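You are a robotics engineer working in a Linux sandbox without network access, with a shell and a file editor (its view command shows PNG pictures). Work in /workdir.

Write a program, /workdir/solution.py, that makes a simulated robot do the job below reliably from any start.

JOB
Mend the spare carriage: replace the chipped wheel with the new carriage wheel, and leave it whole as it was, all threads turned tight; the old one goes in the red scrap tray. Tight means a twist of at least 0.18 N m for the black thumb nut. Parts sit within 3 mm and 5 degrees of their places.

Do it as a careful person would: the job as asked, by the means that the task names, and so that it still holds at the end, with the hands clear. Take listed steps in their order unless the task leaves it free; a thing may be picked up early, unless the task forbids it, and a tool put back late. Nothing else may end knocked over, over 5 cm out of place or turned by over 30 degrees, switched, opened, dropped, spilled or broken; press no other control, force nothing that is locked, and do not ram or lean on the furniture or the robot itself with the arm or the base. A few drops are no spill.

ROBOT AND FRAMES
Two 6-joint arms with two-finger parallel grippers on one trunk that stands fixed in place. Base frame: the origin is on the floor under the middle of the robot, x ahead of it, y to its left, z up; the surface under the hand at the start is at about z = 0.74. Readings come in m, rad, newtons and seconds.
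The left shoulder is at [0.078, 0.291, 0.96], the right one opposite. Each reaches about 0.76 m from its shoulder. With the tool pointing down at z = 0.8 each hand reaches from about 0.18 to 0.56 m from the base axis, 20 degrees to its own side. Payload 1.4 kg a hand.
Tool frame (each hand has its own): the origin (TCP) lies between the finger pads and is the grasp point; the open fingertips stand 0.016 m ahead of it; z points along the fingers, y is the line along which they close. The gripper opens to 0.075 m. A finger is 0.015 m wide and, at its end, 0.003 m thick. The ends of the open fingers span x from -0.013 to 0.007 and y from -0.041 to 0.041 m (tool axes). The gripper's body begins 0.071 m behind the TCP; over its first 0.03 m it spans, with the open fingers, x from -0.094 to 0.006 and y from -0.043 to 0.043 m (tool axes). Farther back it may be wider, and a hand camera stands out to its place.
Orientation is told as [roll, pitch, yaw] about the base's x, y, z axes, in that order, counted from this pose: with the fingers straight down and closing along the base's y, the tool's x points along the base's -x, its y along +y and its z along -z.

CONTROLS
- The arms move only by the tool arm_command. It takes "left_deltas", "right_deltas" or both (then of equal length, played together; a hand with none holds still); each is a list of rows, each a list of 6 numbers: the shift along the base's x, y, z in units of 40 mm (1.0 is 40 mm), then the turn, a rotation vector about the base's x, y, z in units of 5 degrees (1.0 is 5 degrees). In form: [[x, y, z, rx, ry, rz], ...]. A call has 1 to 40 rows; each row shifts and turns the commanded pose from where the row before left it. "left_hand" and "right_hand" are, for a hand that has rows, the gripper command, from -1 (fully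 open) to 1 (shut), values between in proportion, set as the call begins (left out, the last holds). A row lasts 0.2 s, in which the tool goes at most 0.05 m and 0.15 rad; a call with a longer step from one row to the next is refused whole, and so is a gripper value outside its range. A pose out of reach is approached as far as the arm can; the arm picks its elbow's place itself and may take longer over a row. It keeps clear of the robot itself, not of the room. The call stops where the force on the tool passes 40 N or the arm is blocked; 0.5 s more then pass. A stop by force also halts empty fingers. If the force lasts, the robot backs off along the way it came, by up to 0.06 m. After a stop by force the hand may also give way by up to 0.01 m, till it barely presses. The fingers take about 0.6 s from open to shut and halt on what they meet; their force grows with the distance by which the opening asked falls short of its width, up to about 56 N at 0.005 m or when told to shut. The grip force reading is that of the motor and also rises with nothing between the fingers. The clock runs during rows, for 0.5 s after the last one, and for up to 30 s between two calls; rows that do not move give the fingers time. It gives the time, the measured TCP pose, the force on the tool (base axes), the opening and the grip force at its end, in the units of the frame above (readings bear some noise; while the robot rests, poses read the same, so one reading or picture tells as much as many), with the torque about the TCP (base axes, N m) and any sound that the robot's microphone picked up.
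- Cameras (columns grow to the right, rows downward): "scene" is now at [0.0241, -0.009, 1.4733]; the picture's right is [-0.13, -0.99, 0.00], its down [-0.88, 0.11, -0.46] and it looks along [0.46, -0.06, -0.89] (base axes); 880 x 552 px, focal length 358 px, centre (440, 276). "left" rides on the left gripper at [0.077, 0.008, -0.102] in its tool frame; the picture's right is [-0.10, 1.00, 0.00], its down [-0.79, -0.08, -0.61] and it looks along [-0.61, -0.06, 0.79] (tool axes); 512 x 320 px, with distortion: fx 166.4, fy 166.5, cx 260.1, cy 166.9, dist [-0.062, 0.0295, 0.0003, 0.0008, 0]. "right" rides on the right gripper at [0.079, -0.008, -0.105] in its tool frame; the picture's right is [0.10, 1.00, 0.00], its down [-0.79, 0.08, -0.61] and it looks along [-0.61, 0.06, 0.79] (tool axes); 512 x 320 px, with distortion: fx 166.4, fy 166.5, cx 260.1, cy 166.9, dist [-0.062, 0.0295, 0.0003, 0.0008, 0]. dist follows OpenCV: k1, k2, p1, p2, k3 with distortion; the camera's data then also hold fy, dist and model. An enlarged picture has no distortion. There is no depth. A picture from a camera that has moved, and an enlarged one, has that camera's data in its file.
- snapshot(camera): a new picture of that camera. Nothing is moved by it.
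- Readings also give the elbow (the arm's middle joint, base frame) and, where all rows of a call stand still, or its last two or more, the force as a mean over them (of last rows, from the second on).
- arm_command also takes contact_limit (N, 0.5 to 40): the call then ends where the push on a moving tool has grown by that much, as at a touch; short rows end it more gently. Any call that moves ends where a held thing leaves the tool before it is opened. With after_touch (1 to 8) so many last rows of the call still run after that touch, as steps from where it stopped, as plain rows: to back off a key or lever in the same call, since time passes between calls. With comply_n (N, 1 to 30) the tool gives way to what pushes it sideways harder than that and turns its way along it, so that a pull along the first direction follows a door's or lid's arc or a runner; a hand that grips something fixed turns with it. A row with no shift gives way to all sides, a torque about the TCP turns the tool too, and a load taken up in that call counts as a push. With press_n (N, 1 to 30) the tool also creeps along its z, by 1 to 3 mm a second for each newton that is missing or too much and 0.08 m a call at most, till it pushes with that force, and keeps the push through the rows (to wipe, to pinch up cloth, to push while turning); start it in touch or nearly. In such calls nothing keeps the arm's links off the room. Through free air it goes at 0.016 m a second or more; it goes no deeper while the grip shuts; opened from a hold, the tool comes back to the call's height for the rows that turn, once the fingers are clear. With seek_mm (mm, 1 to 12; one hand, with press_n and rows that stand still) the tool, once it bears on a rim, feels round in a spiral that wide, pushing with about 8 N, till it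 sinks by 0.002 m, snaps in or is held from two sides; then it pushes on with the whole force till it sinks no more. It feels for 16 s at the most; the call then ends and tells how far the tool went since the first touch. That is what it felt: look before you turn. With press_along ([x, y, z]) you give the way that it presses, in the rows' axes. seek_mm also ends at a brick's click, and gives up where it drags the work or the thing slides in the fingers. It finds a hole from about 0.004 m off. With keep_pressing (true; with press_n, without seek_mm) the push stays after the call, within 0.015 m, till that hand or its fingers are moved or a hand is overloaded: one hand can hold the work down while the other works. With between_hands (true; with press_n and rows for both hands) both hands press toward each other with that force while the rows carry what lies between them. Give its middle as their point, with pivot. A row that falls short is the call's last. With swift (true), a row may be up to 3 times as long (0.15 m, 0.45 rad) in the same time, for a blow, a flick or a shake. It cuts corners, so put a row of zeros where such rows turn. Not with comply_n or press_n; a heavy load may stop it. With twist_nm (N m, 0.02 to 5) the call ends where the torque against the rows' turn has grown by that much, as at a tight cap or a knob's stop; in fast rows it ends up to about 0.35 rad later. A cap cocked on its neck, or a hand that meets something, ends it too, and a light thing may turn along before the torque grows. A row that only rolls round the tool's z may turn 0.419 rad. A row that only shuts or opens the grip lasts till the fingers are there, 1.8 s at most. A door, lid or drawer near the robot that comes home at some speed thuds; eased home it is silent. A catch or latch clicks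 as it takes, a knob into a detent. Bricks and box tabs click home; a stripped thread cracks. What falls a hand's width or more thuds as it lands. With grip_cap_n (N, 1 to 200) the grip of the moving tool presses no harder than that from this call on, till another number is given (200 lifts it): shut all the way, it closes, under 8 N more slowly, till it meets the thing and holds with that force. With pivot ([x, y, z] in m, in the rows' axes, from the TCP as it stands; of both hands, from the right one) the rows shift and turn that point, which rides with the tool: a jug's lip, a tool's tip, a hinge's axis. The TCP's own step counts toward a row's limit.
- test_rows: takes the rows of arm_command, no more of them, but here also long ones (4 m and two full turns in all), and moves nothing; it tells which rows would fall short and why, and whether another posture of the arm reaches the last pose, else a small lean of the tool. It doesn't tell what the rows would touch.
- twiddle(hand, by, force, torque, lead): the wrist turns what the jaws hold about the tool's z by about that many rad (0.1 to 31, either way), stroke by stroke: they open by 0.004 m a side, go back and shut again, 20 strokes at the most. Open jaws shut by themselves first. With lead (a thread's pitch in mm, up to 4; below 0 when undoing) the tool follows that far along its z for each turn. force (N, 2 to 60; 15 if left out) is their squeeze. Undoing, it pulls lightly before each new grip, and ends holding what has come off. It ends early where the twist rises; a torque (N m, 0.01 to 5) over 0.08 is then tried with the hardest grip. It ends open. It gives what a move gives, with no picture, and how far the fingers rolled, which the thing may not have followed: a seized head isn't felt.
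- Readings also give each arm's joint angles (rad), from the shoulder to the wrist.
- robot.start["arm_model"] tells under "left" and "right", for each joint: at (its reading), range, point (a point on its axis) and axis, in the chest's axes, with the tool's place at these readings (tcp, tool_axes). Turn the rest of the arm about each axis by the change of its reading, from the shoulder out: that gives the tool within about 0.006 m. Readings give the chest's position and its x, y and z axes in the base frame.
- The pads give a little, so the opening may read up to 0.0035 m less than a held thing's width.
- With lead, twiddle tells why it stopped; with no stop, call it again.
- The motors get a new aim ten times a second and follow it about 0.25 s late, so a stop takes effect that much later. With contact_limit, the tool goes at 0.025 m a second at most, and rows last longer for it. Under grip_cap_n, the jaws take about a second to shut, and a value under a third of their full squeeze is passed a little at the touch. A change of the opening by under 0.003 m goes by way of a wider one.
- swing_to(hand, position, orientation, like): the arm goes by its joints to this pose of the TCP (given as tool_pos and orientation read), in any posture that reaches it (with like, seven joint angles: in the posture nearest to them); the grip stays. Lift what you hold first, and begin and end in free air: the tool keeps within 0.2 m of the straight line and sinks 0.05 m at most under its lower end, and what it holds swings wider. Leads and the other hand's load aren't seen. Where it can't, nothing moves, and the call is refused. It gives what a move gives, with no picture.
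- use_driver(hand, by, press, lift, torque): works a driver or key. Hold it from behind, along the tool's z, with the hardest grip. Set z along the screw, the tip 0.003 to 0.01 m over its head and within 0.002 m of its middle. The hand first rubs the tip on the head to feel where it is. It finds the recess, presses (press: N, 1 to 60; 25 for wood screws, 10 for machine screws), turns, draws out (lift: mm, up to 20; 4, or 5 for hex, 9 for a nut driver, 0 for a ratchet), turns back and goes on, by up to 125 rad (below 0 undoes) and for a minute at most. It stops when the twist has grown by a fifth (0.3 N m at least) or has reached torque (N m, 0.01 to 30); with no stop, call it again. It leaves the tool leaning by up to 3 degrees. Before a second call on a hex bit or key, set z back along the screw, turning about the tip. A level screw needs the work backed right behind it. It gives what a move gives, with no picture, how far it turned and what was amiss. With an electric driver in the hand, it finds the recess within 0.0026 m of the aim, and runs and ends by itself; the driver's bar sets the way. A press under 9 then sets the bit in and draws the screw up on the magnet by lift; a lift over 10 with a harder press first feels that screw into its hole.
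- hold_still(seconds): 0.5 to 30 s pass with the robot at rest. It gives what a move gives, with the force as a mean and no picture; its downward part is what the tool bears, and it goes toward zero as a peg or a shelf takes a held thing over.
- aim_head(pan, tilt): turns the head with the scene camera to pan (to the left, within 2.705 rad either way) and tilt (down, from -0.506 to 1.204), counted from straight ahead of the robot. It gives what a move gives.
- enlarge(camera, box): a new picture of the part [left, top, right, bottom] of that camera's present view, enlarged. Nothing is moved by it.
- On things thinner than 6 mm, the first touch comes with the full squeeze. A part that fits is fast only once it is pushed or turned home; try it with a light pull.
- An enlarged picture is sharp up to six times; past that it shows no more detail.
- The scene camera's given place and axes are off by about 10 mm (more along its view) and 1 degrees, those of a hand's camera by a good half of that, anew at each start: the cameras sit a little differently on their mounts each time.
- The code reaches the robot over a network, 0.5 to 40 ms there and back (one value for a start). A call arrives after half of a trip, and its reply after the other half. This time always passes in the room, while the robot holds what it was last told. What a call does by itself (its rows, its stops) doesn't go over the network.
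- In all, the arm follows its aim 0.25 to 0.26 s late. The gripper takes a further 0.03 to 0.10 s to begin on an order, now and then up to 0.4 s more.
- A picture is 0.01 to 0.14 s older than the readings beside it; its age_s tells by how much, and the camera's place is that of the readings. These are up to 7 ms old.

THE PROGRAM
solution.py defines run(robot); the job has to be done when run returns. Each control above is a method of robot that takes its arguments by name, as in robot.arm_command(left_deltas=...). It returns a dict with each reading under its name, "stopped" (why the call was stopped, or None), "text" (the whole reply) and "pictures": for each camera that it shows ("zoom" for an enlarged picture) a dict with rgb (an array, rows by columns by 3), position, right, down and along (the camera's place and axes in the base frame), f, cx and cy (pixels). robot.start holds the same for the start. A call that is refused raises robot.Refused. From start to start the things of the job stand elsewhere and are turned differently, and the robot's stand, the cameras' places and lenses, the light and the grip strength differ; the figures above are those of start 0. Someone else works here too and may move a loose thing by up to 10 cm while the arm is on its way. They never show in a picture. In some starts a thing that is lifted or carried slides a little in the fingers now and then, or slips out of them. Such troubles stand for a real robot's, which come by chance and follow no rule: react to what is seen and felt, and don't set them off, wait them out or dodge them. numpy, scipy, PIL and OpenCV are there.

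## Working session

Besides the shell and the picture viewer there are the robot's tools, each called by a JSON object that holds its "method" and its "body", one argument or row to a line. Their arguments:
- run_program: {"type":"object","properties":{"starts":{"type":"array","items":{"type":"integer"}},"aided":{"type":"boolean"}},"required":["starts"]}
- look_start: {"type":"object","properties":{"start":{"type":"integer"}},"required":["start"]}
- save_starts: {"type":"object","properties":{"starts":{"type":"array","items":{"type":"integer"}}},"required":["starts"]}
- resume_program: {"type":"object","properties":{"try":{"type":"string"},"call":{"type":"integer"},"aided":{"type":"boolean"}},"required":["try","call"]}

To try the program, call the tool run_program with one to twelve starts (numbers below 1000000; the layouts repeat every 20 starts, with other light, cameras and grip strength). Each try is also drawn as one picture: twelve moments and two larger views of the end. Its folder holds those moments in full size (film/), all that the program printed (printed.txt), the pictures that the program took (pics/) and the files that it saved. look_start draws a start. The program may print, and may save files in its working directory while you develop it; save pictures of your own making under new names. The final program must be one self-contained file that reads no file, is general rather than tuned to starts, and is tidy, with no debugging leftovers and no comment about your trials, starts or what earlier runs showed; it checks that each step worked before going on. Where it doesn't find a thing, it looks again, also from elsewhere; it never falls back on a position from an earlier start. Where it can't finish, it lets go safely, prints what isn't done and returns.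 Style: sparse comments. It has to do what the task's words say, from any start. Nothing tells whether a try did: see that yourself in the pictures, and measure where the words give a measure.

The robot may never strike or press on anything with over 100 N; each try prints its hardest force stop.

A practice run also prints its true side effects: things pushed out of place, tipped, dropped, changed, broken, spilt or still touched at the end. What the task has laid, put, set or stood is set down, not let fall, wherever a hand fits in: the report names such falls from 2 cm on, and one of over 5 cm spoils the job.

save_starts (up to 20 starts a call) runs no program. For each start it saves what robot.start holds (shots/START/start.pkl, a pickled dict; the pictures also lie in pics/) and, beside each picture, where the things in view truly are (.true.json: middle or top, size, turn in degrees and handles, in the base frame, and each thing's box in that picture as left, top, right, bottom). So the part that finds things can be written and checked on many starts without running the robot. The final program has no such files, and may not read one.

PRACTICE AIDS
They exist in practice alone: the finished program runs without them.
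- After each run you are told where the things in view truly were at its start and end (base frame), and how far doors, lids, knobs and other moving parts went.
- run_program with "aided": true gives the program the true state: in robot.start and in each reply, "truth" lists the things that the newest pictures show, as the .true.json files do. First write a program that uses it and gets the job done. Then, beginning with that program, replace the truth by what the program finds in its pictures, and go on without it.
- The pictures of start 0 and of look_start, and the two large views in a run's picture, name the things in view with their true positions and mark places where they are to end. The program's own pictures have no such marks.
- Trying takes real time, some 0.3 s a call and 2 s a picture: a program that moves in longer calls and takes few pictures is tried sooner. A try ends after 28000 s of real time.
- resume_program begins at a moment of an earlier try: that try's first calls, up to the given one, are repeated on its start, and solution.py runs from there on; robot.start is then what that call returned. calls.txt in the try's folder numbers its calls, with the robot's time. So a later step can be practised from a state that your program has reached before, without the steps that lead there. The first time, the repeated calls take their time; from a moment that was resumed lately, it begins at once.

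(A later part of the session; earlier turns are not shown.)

```bash
cd /workdir && ls . src dev runs | head -150 && cat src/a_base.py src/b_vision.py
```

```text
.:
dev
pics
runs
shots
solution.py
src
start0

dev:
a1.py
a10.py
a11.py
a2.py
a3.py
a4.py
a5.py
a6.py
a7.py
a8.py
a9.py
ba.py
e1.py
e2.py
e3.py
e4.py
e5.py
e6.py
e7.py
e8.py
geo.py
he.pkl
io_.py
kd.pkl
kin.py
lib.py
lib0.py
lib1.py
m0.png
m1.png
m2.png
m3.png
m4.png
mont.py
o.sh
poses.pkl
probe.pkl
t.png
t2.png
tile.py
vis.py
wrap.py

runs:
002_start0
003_start0
004_start0
005_start0
006_start0
006_start2
006_start5
007_start0
007_start1
007_start11
007_start2
007_start4
007_start5
007_start7
007_start8
008_start1
009_start10
009_start12
009_start13
009_start3
009_start6
009_start9
010_start0
010_start14
010_start15
010_start17
010_start18
010_start2
010_start4
011_start20
011_start21
011_start23
011_start24
011_start25
011_start27

src:
a_base.py
b_vision.py
c_arm.py
"""Mend the spare carriage: take it apart, swap the chipped wheel, and build it up again."""
import cv2
import numpy as np
from scipy.optimize import least_squares
from scipy.spatial.transform import Rotation

MM = 1e-3
TABLE = 0.74
UP = np.array([0.0, 0.0, 1.0])
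FINGERS_DOWN = np.diag([-1.0, 1.0, -1.0])


class Failed(Exception):
    pass


class Slipped(Exception):
    pass


def pose(R=None, p=(0, 0, 0)):
    T = np.eye(4)
    T[:3, 3] = p
    if R is not None:
        T[:3, :3] = R
    return T


def inv(T):
    return pose(T[:3, :3].T, -T[:3, :3].T @ T[:3, 3])


def apply(T, X):
    return np.asarray(X) @ T[:3, :3].T + T[:3, 3]


def turn(w):
    return Rotation.from_rotvec(w).as_matrix()


def rotvec(R):
    return Rotation.from_matrix(R).as_rotvec()


def step(v):
    return pose(turn(v[3:]), v[:3])


def between(A, B):
    """Shift and turn that lead from pose A to pose B, in their common axes."""
    return np.r_[B[:3, 3] - A[:3, 3], rotvec(B[:3, :3] @ A[:3, :3].T)]


def moved(T, shift=(0, 0, 0), w=(0, 0, 0)):
    return pose(turn(w) @ T[:3, :3], T[:3, 3] + shift)


def heading(v):
    return np.arctan2(v[1], v[0])


def tilt(T):
    return np.arccos(np.clip(T[2, 2], -1, 1))


def attitude(yaw, lean):
    return Rotation.from_euler('yz', [-lean, yaw]).as_matrix() @ FINGERS_DOWN


class Solid:
    """Upright prism with rounded corners, in mm.

    edges names the contours to match: t(op), o(utline of the top), b(ottom), s(ides).
    sign is 1 where the solid is darker than what lies behind it, -1 where lighter.
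    """

    def __init__(self, x, y, hx, hy, r, z0, z1, edges='obs', sign=0, gap=None):
        self.edges, self.sign, self.z = edges, sign, np.array([z0, z1]) * MM
        self.hides = z1 > z0
        self.gap = arc, *flat = gap or (int(np.clip(r * 0.9, 4, 14)), int((hx - r) / 1.5), int((hy - r) / 1.5))
        points, normals = [], []
        for k, (sx, sy) in enumerate(((1, 1), (-1, 1), (-1, -1), (1, -1))):
            corner = np.array([x + sx * (hx - r), y + sy * (hy - r)])
            for a in (k + (np.arange(arc) + 0.5) / arc) * np.pi / 2:
                normals.append(np.array([np.cos(a), np.sin(a)]))
                points.append(corner + r * normals[-1])
            n = np.array(((0, 1), (-1, 0), (0, -1), (1, 0))[k])
            length, count = 2 * ((hx, hy)[k % 2] - r), flat[k % 2]
            for i in range(count):
                normals.append(n)
                points.append(corner + r * n + np.array([-n[1], n[0]]) * length * (i + 0.5) / count)
        self.P, self.N = np.array(points) * MM, np.array(normals, float)
        new = np.abs(self.N - np.roll(self.N, 1, 0)).sum(1) > 1e-6
        walls = np.c_[self.N, np.zeros(len(new)), (self.N * self.P).sum(1)][new]
        self.planes = np.vstack([walls, [0, 0, 1, self.z[1]], [0, 0, -1, -self.z[0]]])

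    def samples(self, eye):
        facing = ((eye[:2] - self.P) * self.N).sum(1)
        along = np.c_[-self.N[:, 1], self.N[:, 0], 0 * facing]
        over, under = eye[2] > self.z[1], eye[2] < self.z[0]
        top = ((facing < 0) == over) & ('o' in self.edges) | ('t' in self.edges and over)
        bottom = ((facing < 0) == under) & ('b' in self.edges)
        X = [np.c_[self.P, 0 * facing + z][m] for z, m in zip(self.z, (bottom, top))]
        D = [along[bottom] * (-1 if under else 1), along[top] * (1 if over else -1)]
        n = int((self.z[1] - self.z[0]) / 0.002 + 0.3)
        if 's' in self.edges and n:
            after = np.roll(facing, -1)
            for i in np.nonzero(facing * after < 0)[0]:
                p = self.P[i] + (np.roll(self.P, -1, 0)[i] - self.P[i]) * facing[i] / (facing[i] - after[i])
                X.append(np.c_[np.tile(p, (n, 1)), np.linspace(*self.z, 2 * n + 1)[1::2]])
                D.append(np.tile(UP * np.sign(facing[i]), (n, 1)))
        return np.vstack(X), np.vstack(D)

    def covers(self, eye, X):
        rate = (X - eye) @ self.planes[:, :3].T + 1e-12
        t = (self.planes[:, 3] + 0.0005 - self.planes[:, :3] @ eye) / rate
        enter, leave = np.where(rate < 0, t, 0).max(1), np.where(rate > 0, t, 9).min(1)
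        return (enter < leave) & ((1 - enter) * np.linalg.norm(X - eye, axis=1) > 0.0025)


def disc(x, y, r, z0, z1, edges='obs', sign=0, gap=None):
    return Solid(x, y, r, r, r, z0, z1, edges, sign, gap)


class Line:
    hides, sign = False, 1

    def __init__(self, a, b):
        length = np.linalg.norm(b - a)
        self.X = np.linspace(a, b, int(np.clip(length / 0.0006, 3, 24)) + 2)[1:-1]
        self.D = np.tile((b - a) / length, (len(self.X), 1))

    def samples(self, eye):
        return self.X, self.D


def outline(model, eye):
    found = [s.samples(eye) for s in model]
    X, D = (np.vstack(a) for a in zip(*found))
    owner = np.repeat(np.arange(len(model)), [len(x) for x, _ in found])
    seen = np.ones(len(X), bool)
    for k, s in enumerate(model):
        if s.hides:
            seen &= ~s.covers(eye, X) | (owner == k)
    return X[seen], D[seen], np.array([s.sign for s in model])[owner[seen]]


class View:
    """A picture without distortion. Poses named T lead from a model's frame to the camera's."""

    def __init__(self, picture):
        self.rgb = np.asarray(picture['rgb'])
        self.f, self.c = picture['f'], np.array([picture['cx'], picture['cy']]) - 0.5
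        self.img = cv2.GaussianBlur(self.rgb.astype(np.float32), (0, 0), 0.8)
        self.size = np.array(self.rgb.shape[1::-1])
        self.mask = np.zeros(self.rgb.shape[:2], np.uint8)
        self.blockers = []
        self.channels = None

    def pixel(self, Y):
        return self.c + self.f * Y[..., :2] / np.maximum(Y[..., 2:], 1e-3)

    def hide(self, Y, grow=2):
        hull = cv2.convexHull(np.clip(self.pixel(Y), -9000, 9000).round().astype(np.int32))
        cv2.fillConvexPoly(self.mask, hull, 1)
        cv2.polylines(self.mask, [hull], True, 1, 2 * grow + 1)

    def colour(self, u):
        u = np.atleast_2d(u).astype(np.float32)
        return cv2.remap(self.img, u[..., 0], u[..., 1], cv2.INTER_LINEAR, borderMode=cv2.BORDER_REPLICATE)

    def edges(self, model, T, margin=3):
        X, D, sign = outline(model, inv(T)[:3, 3])
        Y = apply(T, X)
        u = self.pixel(Y)
        d = self.pixel(apply(T, X + 1e-4 * D)) - u
        d /= np.linalg.norm(d, axis=1)[:, None] + 1e-12
        k = np.clip(u, 0, self.size - 1).astype(int)
        ok = (Y[:, 2] > 0.02) & (u > margin).all(1) & (u < self.size - 1 - margin).all(1)
        ok &= self.mask[k[:, 1], k[:, 0]] == 0
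        for solid, place in self.blockers:
            back = inv(place)
            ok &= ~solid.covers(back[:3, 3], apply(back, Y))
        return X[ok], u[ok], np.c_[-d[:, 1], d[:, 0]][ok], sign[ok]

    def search(self, u, n, sign, reach):
        """Offset along n to the likeliest edge near each pixel u, and that edge's weight."""
        t = np.arange(-reach - 1.5, reach + 1.51, 0.5)
        side = np.c_[-n[:, 1], n[:, 0]]
        profile = sum(self.colour((u + k * side)[:, None] + n[:, None] * t[:, None]) for k in (-1.2, 0, 1.2)) / 3
        slope = profile[:, 2:] - profile[:, :-2]
        size = np.sqrt((slope ** 2).mean(2) + 2 * slope.var(2)) * (sign[:, None] * slope.sum(2) >= 0)
        a, b, c, t = size[:, :-2], size[:, 1:-1], size[:, 2:], t[2:-2]
        score = np.sqrt(b) * np.exp(-0.75 * (t / reach) ** 2) * ((b >= a) & (b > c))
        best = np.arange(len(u)), score.argmax(1)
        a, b, c = a[best], b[best], c[best]
        offset = t[best[1]] + 0.5 * np.clip(0.5 * (a - c) / np.minimum(a - 2 * b + c, -1e-6), -1, 1)
        return offset, np.clip((b - 1.2) / 4, 0, 1) * (score[best] > 0)

    def match(self, model, T, reach):
        X, u, n, sign = self.edges(model, T)
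        if not len(X):
            return np.zeros((0, 6)), np.zeros(0), np.zeros(0)
        Y = apply(T, X)
        g = (np.c_[n, -(n * Y[:, :2]).sum(1) / Y[:, 2]] * self.f / Y[:, 2:]) @ T[:3, :3]
        return (np.c_[g, np.cross(X, g)], *self.search(u, n, sign, reach))

    def edge_maps(self):
        if self.channels is None:
            log = np.log(cv2.GaussianBlur(self.img, (0, 0), 0.9) + 15)
            gx, gy = (cv2.Sobel(log, -1, *d) / 8 for d in ((1, 0), (0, 1)))
            xx, xy, yy, sx, sy = (a.mean(2) for a in (gx * gx, gx * gy, gy * gy, gx, gy))
            maps = []
            for a in np.arange(16) * np.pi / 8:
                c, s = np.float32(np.cos(a)), np.float32(np.sin(a))
                across = np.abs(c * c * xx + 2 * c * s * xy + s * s * yy)
                m = np.clip((np.sqrt(across) - 1.5 * np.sqrt(np.abs(xx + yy - across))) / 0.04, 0, 1)
                m, rising = (m * 255).astype(np.uint8), c * sx + s * sy > 0
                maps.append([cv2.dilate(x, np.ones((5, 5))) for x in (m, m * rising, m * ~rising)])
            self.channels = np.pad(np.array(maps), ((0, 0), (0, 0), (1, 1), (1, 1)), constant_values=50)
        return self.channels

    def scan(self, model, guesses, reach, keep=3):
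        """Slide each guessed outline over the picture; return the poses that cover most edges."""
        maps, shifts, found = self.edge_maps(), 3 * np.arange(-(reach // 3), reach // 3 + 1).astype(int), []
        for T in guesses:
            _, u, n, sign = self.edges(model, T, -reach)
            if len(u) < 12:
                continue
            some = slice(None, None, len(u) // 250 + 1)
            u, n, sign = u[some].round().astype(int), n[some], sign[some]
            way = (np.arctan2(n[:, 1], n[:, 0]) / np.pi * 8).round().astype(int) % 16
            cols = np.clip(u[:, :1] + shifts + 1, 0, self.size[0] + 1)
            rows = np.clip(u[:, 1:] + shifts + 1, 0, self.size[1] + 1)
            score = maps[way[:, None, None], sign[:, None, None], rows[:, :, None], cols[:, None, :]].mean(0)
            j, i = np.unravel_index(score.argmax(), score.shape)
            a = np.r_[u.mean(0) - self.c, self.f]
            b = a + [shifts[i], shifts[j], 0]
            found.append((score[j, i], pose(turn(np.cross(a, b) / np.linalg.norm(a) / np.linalg.norm(b))) @ T))
        return [T for _, T in sorted(found, key=lambda f: -f[0])[:keep]]


def refine(sights, T, prior, spread, reaches=(8, 6, 4, 3, 2, 2)):
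    """Fit one pose to the edges of (view, model) pairs; return it with the share of edges found."""
    W, quality = np.diag(1 / np.asarray(spread, float) ** 2), 0.0
    for reach in reaches:
        J, offset, weight = (np.concatenate(a) for a in zip(*(v.match(m, T, reach) for v, m in sights)))
        if len(offset) < 12:
            return T, 0.0
        change, pull = np.zeros(6), W @ between(np.eye(4), inv(T) @ prior)
        for cut in (2 * reach, reach, 0.6 * reach, max(1.2, 0.4 * reach)):
            w = weight * np.clip(1 - ((offset - J @ change) / cut) ** 2, 0, 1) ** 2
            change = np.linalg.solve((J.T * w) @ J + W, J.T @ (w * offset) + pull)
        T = T @ step(change)
        quality = float((weight * (np.abs(offset - J @ change) < 1.2)).mean())
    return T, quality


def locate(view, model, prior, spread, reach, guesses=None, keep=3):
    starts = [prior] + view.scan(model, guesses or [prior], reach, keep)
    return max((refine([(view, model)], T, prior, spread) for T in starts), key=lambda fit: fit[1])


def camera_pose(picture):
    axes = np.c_[picture['right'], picture['down'], picture['along']]
    return pose(Rotation.from_matrix(axes).as_matrix(), picture['position'])


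def close_up(robot, camera, Y, border=6, most=5.5):
    """Enlarged picture of the points Y, given in the camera's frame."""
    lens = robot.start['pictures'][camera]
    size = np.array(lens['rgb'].shape[1::-1])
    ray = Y[:, :2] / np.maximum(Y[:, 2:], 0.02)
    k1, k2 = lens.get('dist', (0, 0))[:2]
    r2 = np.minimum((ray ** 2).sum(1, keepdims=True), 4)
    u = np.clip(lens['f'] * ray * (1 + k1 * r2 + k2 * r2 ** 2) + [lens['cx'], lens['cy']], 0, size)
    half = size / 2 * np.clip(((np.ptp(u, axis=0) + 2 * border) / size).max(), 1 / most, 1)
    middle = np.clip((u.min(0) + u.max(0)) / 2, half, size - half)
    box = [int(round(a)) for a in np.r_[middle - half, middle + half]]
    return View(robot.enlarge(camera=camera, box=box)['pictures']['zoom'])


def corners(centre, half):
    return centre + np.array([(a, b, c) for a in (-1, 1) for b in (-1, 1) for c in (-1, 1)]) * half
```

```bash
cd /workdir && cat src/c_arm.py dev/wrap.py dev/lib.py dev/io_.py dev/o.sh
```

```text
FINGER = np.array([(6.9, 21.9, -46), (6.5, 7.7, -11.4), (6.5, 2.9, 15.6), (6.5, -0.1, 15.6), (-5.6, -0.1, 14.8),
                   (-24.1, 0.5, -5.35), (-44.85, 1.85, -30)]) * MM
JOINTS = [0, 1, 3, 4, 5, 6]
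DRAG = np.array([4, 12, 11, 8, 5, 7]) * 1e-3
SHAKE = np.array([10, 36, -30, 18, 10, 15]) * 1e-3
STIFFNESS = np.array([80.0, 80, 80, 10, 10, 10])


def finger_points(width, side):
    return (FINGER + [0, width / 2, 0]) * [1, side, 1]


def finger_model(width):
    rims = [finger_points(width, side)[::side] for side in (-1, 1)]
    return [Line(a, b) for rim in rims for a, b in zip(rim, rim[1:])]


class Arm:
    """One arm, addressed in true poses: its joint errors are learnt from what its camera sees."""

    def __init__(self, robot, hand):
        self.robot, self.hand, self.reading = robot, hand, robot.start
        model = robot.start['arm_model'][hand]
        chest = pose(Rotation.from_matrix(np.array(robot.start['chest axes']).T).as_matrix(),
                     robot.start['chest position'])
        self.zero, self.limits = np.array(model['at'])[JOINTS], np.array(model['range'])[JOINTS]
        self.points = apply(chest, np.array(model['point'])[JOINTS])
        self.axes = np.array(model['axis'])[JOINTS] @ chest[:3, :3].T
        self.axes /= np.linalg.norm(self.axes, axis=1)[:, None]
        self.home = chest @ pose(Rotation.from_matrix(np.array(model['tool_axes']).T).as_matrix(), model['tcp'])
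        self.base = self.points[0]
        self.q = self.aim = self.solve(self.read_pose(), self.zero)
        self.mount = inv(self.read_pose()) @ camera_pose(robot.start['pictures'][hand])
        self.offsets, self.shift, self.fixes = np.zeros(6), np.zeros(3), []
        self.nudge = np.zeros(6)

    def read(self, name):
        return np.array(self.reading[f'{self.hand}_{name}'])

    def read_pose(self):
        R = Rotation.from_euler('xyz', self.read('orientation')).as_matrix()
        return pose(R @ FINGERS_DOWN, self.read('tool_pos'))

    @property
    def width(self):
        return float(self.read('gripper_width'))

    def forward(self, q):
        T, axes, points = np.eye(4), [], []
        turns = turn(self.axes * (q - self.zero)[:, None])
        for axis, point, R in zip(self.axes, self.points, turns):
            axes.append(T[:3, :3] @ axis)
            points.append(apply(T, point))
            T = T @ pose(R, point - R @ point)
        T = T @ self.home
        return T, np.c_[np.cross(axes, T[:3, 3] - np.array(points)), axes].T

    def solve(self, T, q):
        for _ in range(40):
            now, J = self.forward(q)
            error = between(now, T)
            if np.abs(error).max() < 1e-6:
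                return q
            dq = np.linalg.solve(J.T @ J + 1e-6 * np.eye(6), J.T @ error)
            q = q + dq * min(1, 0.3 / np.abs(dq).max())
            q[2] = max(q[2], 0.02)
        return None

    def joints_for(self, T, near=None):
        q = self.solve(moved(T, -self.shift - self.nudge[:3], -self.nudge[3:]),
                       (self.q if near is None else near) + self.offsets)
        return None if q is None else q - self.offsets

    def pose_at(self, q):
        return moved(self.forward(q + self.offsets)[0], self.shift + self.nudge[:3], self.nudge[3:])

    def reaches(self, T, elbow=0.45):
        q = self.joints_for(T, self.zero)
        if q is None:
            return False
        return q[2] > elbow and (q > self.limits[:, 0] + 0.05).all() and (q < self.limits[:, 1] - 0.05).all()

    @property
    def tool(self):
        return self.pose_at(self.q)

    @property
    def camera(self):
        return self.tool @ self.mount

    def learn(self, tool):
        """Take in the true pose of the tool as it stands."""
        self.fixes = self.fixes[-39:] + [(self.q, tool)]
        spread = np.array([0.02, 0.012, 0.012, 0.06, 0.06, 0.06, 0.025, 0.025, 0.01])
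        noise = np.array([0.6] * 3 + [3.0] * 3) * 1e-3 * len(self.fixes) ** 0.25

        def misfit(x, q, T):
            return between(moved(self.forward(q + x[:6])[0], x[6:]), T)

        fit = least_squares(lambda y: np.concatenate([y] + [misfit(y * spread, *f) / noise for f in self.fixes]),
                            np.r_[self.offsets, self.shift] / spread, loss='soft_l1', f_scale=3, max_nfev=8)
        x = fit.x * spread
        self.offsets, self.shift = x[:6], x[6:]
        self.nudge = misfit(x, self.q, tool)

    def call(self, name, **options):
        self.reading = getattr(self.robot, name)(**options)
        q = self.read('joint angles')[JOINTS]
        fine = self.solve(self.read_pose(), q)
        self.q = q if fine is None else fine
        return self.reading

    def send(self, path, width=None, **options):
        """Play a list of joint aims, one for each row."""
        if width is not None:
            options[f'{self.hand}_hand'] = float(np.clip(1 - 2 * width / 0.075, -1, 1))
        for k in range(0, len(path), 40):
            part = [self.aim] + list(path[k:k + 40])
            poses = [self.forward(q)[0] for q in part]
            unit = np.r_[[0.04] * 3, [np.radians(5)] * 3]
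            options[f'{self.hand}_deltas'] = [(between(a, b) / unit).tolist() for a, b in zip(poses, poses[1:])]
            reply = self.call('arm_command', **options)
            self.aim = part[-1]
            if reply['stopped'] or 'out of reach' in reply['text']:
                self.aim = self.q
                return reply['stopped'] or 'out of reach'
        return None

    def route(self, goals, pace=0.03, swing=0.11, start=None):
        """Joint path along straight lines through the goals, easing in and out."""
        q = self.q if start is None else start
        here, path = self.pose_at(q), []
        for goal in goals:
            way = between(here, goal)
            n = int(np.ceil(max(np.linalg.norm(way[:3]) / pace, np.linalg.norm(way[3:]) / swing, 1e-6)))
            for s in np.clip((np.arange(n + 1) + 0.5) / n, 0, 1):
                q = self.joints_for(moved(here, s * way[:3], s * way[3:]), q)
                if q is None:
                    raise Failed('a place is out of reach')
                path.append(q)
            here = goal
        return path

    def led(self, path):
        """The same path, with each joint aimed ahead by what its friction holds it back."""
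        lead, out = np.clip(self.aim - self.q, -DRAG, DRAG), []
        for a, b in zip([self.q] + path, path):
            lead = np.clip(lead + 4 * (b - a), -DRAG, DRAG)
            out.append(b + lead)
        return out

    @staticmethod
    def shaken(q):
        """A dying shake frees the joints from friction and leaves them at q."""
        return [q + SHAKE * a * (-1) ** k for k, a in enumerate(np.linspace(1, 0.25, 8))] + [q]

    def move(self, *goals, width=None, pace=0.03, **options):
        return self.send(self.led(self.route(goals, pace)), width, **options)

    def settle(self, goal, within=0.0008, tries=4, width=None, pace=0.03):
        """Go to a pose in free air, precisely."""
        for _ in range(tries):
            path = self.route([goal], pace)
            if self.send(path[:-1] + self.shaken(path[-1]), width):
                return False
            miss = np.linalg.norm(between(self.tool, goal)[:3] * [1, 1, 0.7])
            self.aim = self.aim + (self.q - self.aim) * (1 if miss > 0.003 else 0.7)
            if miss < within:
                return True
        return False

    def grip(self, width, rows=3, **options):
        return self.send([self.aim] * rows, width, **options)

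    def picture(self, points, border=6, most=5.5):
        view = close_up(self.robot, self.hand, apply(inv(self.camera), points), border, most)
        for side in (-1, 1):
            rim = apply(inv(self.mount), finger_points(self.width, side))
            root = apply(inv(self.mount), [(x, side * (self.width / 2 + y), -0.06)
                                           for x in (0.007, -0.07) for y in (0.002, 0.026)])
            view.hide(rim[1:6])
            view.hide(np.vstack([rim[[0, 1, 5, 6]], root]))
        view.hide(apply(inv(self.mount), corners([-0.044, 0, -0.068], [0.05, 0.06, 0.008])))
        return view

    def find_mount(self):
        """Measure where the camera sits on the hand, from the outline of the fingers."""
        sights, prior = [], inv(self.mount)
        for width in (0.075, 0.03):
            self.grip(width)
            tips = np.vstack([finger_points(0.075, side)[1:6] for side in (-1, 1)] + [[0, 0, -0.03]])
            sights.append((close_up(self.robot, self.hand, apply(prior, tips), 24), finger_model(self.width)))
        guesses = [moved(prior, np.array([x, y, z]) * MM) for x in (-7, 0, 7) for y in (-7, 0, 7)
                   for z in (-18, -12, -6, 0, 6, 12, 18)]
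        starts = [T for view, model in sights for T in view.scan(model, guesses, 36)]
        T, quality = max((refine(sights, T, prior, [0.004] * 3 + [0.003] * 3, (12, 8, 6, 4, 3, 2, 2)) for T in starts),
                         key=lambda fit: fit[1])
        if quality > 0.75:
            self.mount = inv(T)
        return quality > 0.75



import pickle as _pk, time as _tm
np.set_printoptions(precision=2,suppress=True,linewidth=200)
class _Log:
    def __init__(s,r):
        s._r=r;s.start=r.start;s.Refused=r.Refused;s.log=[];s.n=0;s.last=r.start;s.truth=r.start.get('truth',[])
        _pk.dump(dict(r.start),open('start.pkl','wb'))
    def __getattr__(s,name):
        def f(**kw):
            r=getattr(s._r,name)(**kw);s.n+=1
            if 'left_tool_pos' in r:s.last=r
            s.truth=r.get('truth',[])
            e={k:v for k,v in r.items() if k in('text','truth','stopped')}
            e['pictures']={c:{k:v for k,v in p.items() if k!='rgb'} for c,p in r['pictures'].items()}
            s.log.append((s.n,name,kw,e,{k:v for k,v in s.last.items() if k not in('pictures','text','truth')}))
            ex=[x for x in r['text'].split('\n') if not x.startswith(('left_','right_','time','chest','head','left joints','right joints','taken','stops so far')) and 'times; it has' not in x]
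            if ex or r['stopped']: dbg('   TEXT',name,ex,r['stopped'])
            return r
        return f
_R=None
def dbg(*a):
    with open('out.txt','a') as f: print(f"[{_R.n} {_R.last['time']:.0f}s]",*a,file=f)
def tru(name):
    return [(t['centre'],t['yaw'],t['tilt']) for t in _R.truth if name in t['name'] and 'centre' in t]
_N=[]
def note(tag,A,**k): _N.append(dict(n=_R.n,tag=tag,tool=A.tool,mount=A.mount,width=A.width,hand=A.hand,**k))
_run=run
def run(robot):
    global _R
    _R=_Log(robot)
    try: _run(_R)
    except Exception:
        import traceback;dbg(traceback.format_exc());raise
    finally: _pk.dump(_R.log,open('log.pkl','wb'));_pk.dump(_N,open('notes.pkl','wb'))
import sys,os
sys.path.insert(0,'/workdir/dev')
for f in sorted(os.listdir('/workdir/src')):
    if f.endswith('.py'): exec(compile(open('/workdir/src/'+f).read(),'/workdir/src/'+f,'exec'))
from io_ import *
np.set_printoptions(precision=2,suppress=True,linewidth=200)
class Fake:
    def __init__(s,D): s.start=pickle.load(open(D+'/start.pkl','rb'))
def dbg(*a): pass
def tru(*a): return []
def draw(v,model,T,col=(0,255,0),im=None,k=1):
    im=cv2.resize(v.rgb,None,fx=k,fy=k,interpolation=cv2.INTER_CUBIC) if im is None else im
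    for u in v.edges(model,T)[1]:
        x,y=((u+.5)*k-.5).round().astype(int); im[y,x]=col
    return im
def noted(D):
    P={p['n']:p for p in load(D)};out=[]
    for n in pickle.load(open(D+'/notes.pkl','rb')):
        if n['n'] in P: out.append({**P[n['n']],**n,'D':D})
    return out
def label(im,t):
    im=im.copy();cv2.putText(im,str(t),(3,14),0,.5,(255,255,0),1);return im
import sys,glob,json,pickle,os
sys.path.insert(0,'/workdir/dev')
import numpy as np,cv2
from PIL import Image
def load(D,log='log.pkl'):
    L=pickle.load(open(D+'/'+log,'rb'))
    fs=sorted((f for f in glob.glob(D+'/pics/*.png') if not os.path.basename(f).startswith('000')),key=lambda f:int(os.path.basename(f).split('_')[0]))
    P=[l for l in L if l[1] in('enlarge','snapshot')]
    fs=fs[len(fs)-len(P):]
    out=[]
    for l,f in zip(P,fs):
        pic=dict(list(l[3]['pictures'].values())[0]);pic['rgb']=np.array(Image.open(f).convert('RGB'))
        out.append(dict(n=l[0],name=l[1],cam=l[2]['camera'],pic=pic,last=l[4],file=f,truth=l[3].get('truth')))
    return out
def start(D): return pickle.load(open(f"/workdir/shots/{int(D.split('start')[1].split('_')[0])%20}/start.pkl",'rb'))
def carr(D):
    s=int(D.split('start')[1].split('_')[0])%20
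    c=[t for t in json.load(open(f'/workdir/shots/{s}/pics/000_scene.true.json'))['things'] if 'cover' in t['name']][0]['centre']
    a=np.sqrt(.5);u,v=round((c[0]-c[1])*a,2),round((c[0]+c[1])*a,2)
    T=np.eye(4);T[:2,:2]=[[a,a],[-a,a]];T[:3,3]=[(u+v)*a,(v-u)*a,0.74];return T
def tile(ims,cols,out='/workdir/dev/t.png'):
    h=max(i.shape[0] for i in ims);w=max(i.shape[1] for i in ims)
    M=np.zeros((h*((len(ims)+cols-1)//cols),w*cols,3),np.uint8)
    for k,i in enumerate(ims): M[k//cols*h:k//cols*h+i.shape[0],k%cols*w:k%cols*w+i.shape[1]]=i
    Image.fromarray(M).save(out)
#!/bin/bash
grep -v "TEXT arm_command \['stops so far[^']*'\] None" runs/$1/out.txt | sed 's/  */ /g; s/, /,/g; s/\[ /[/g; s/\([[ ,(-]\)0\./\1./g'
```

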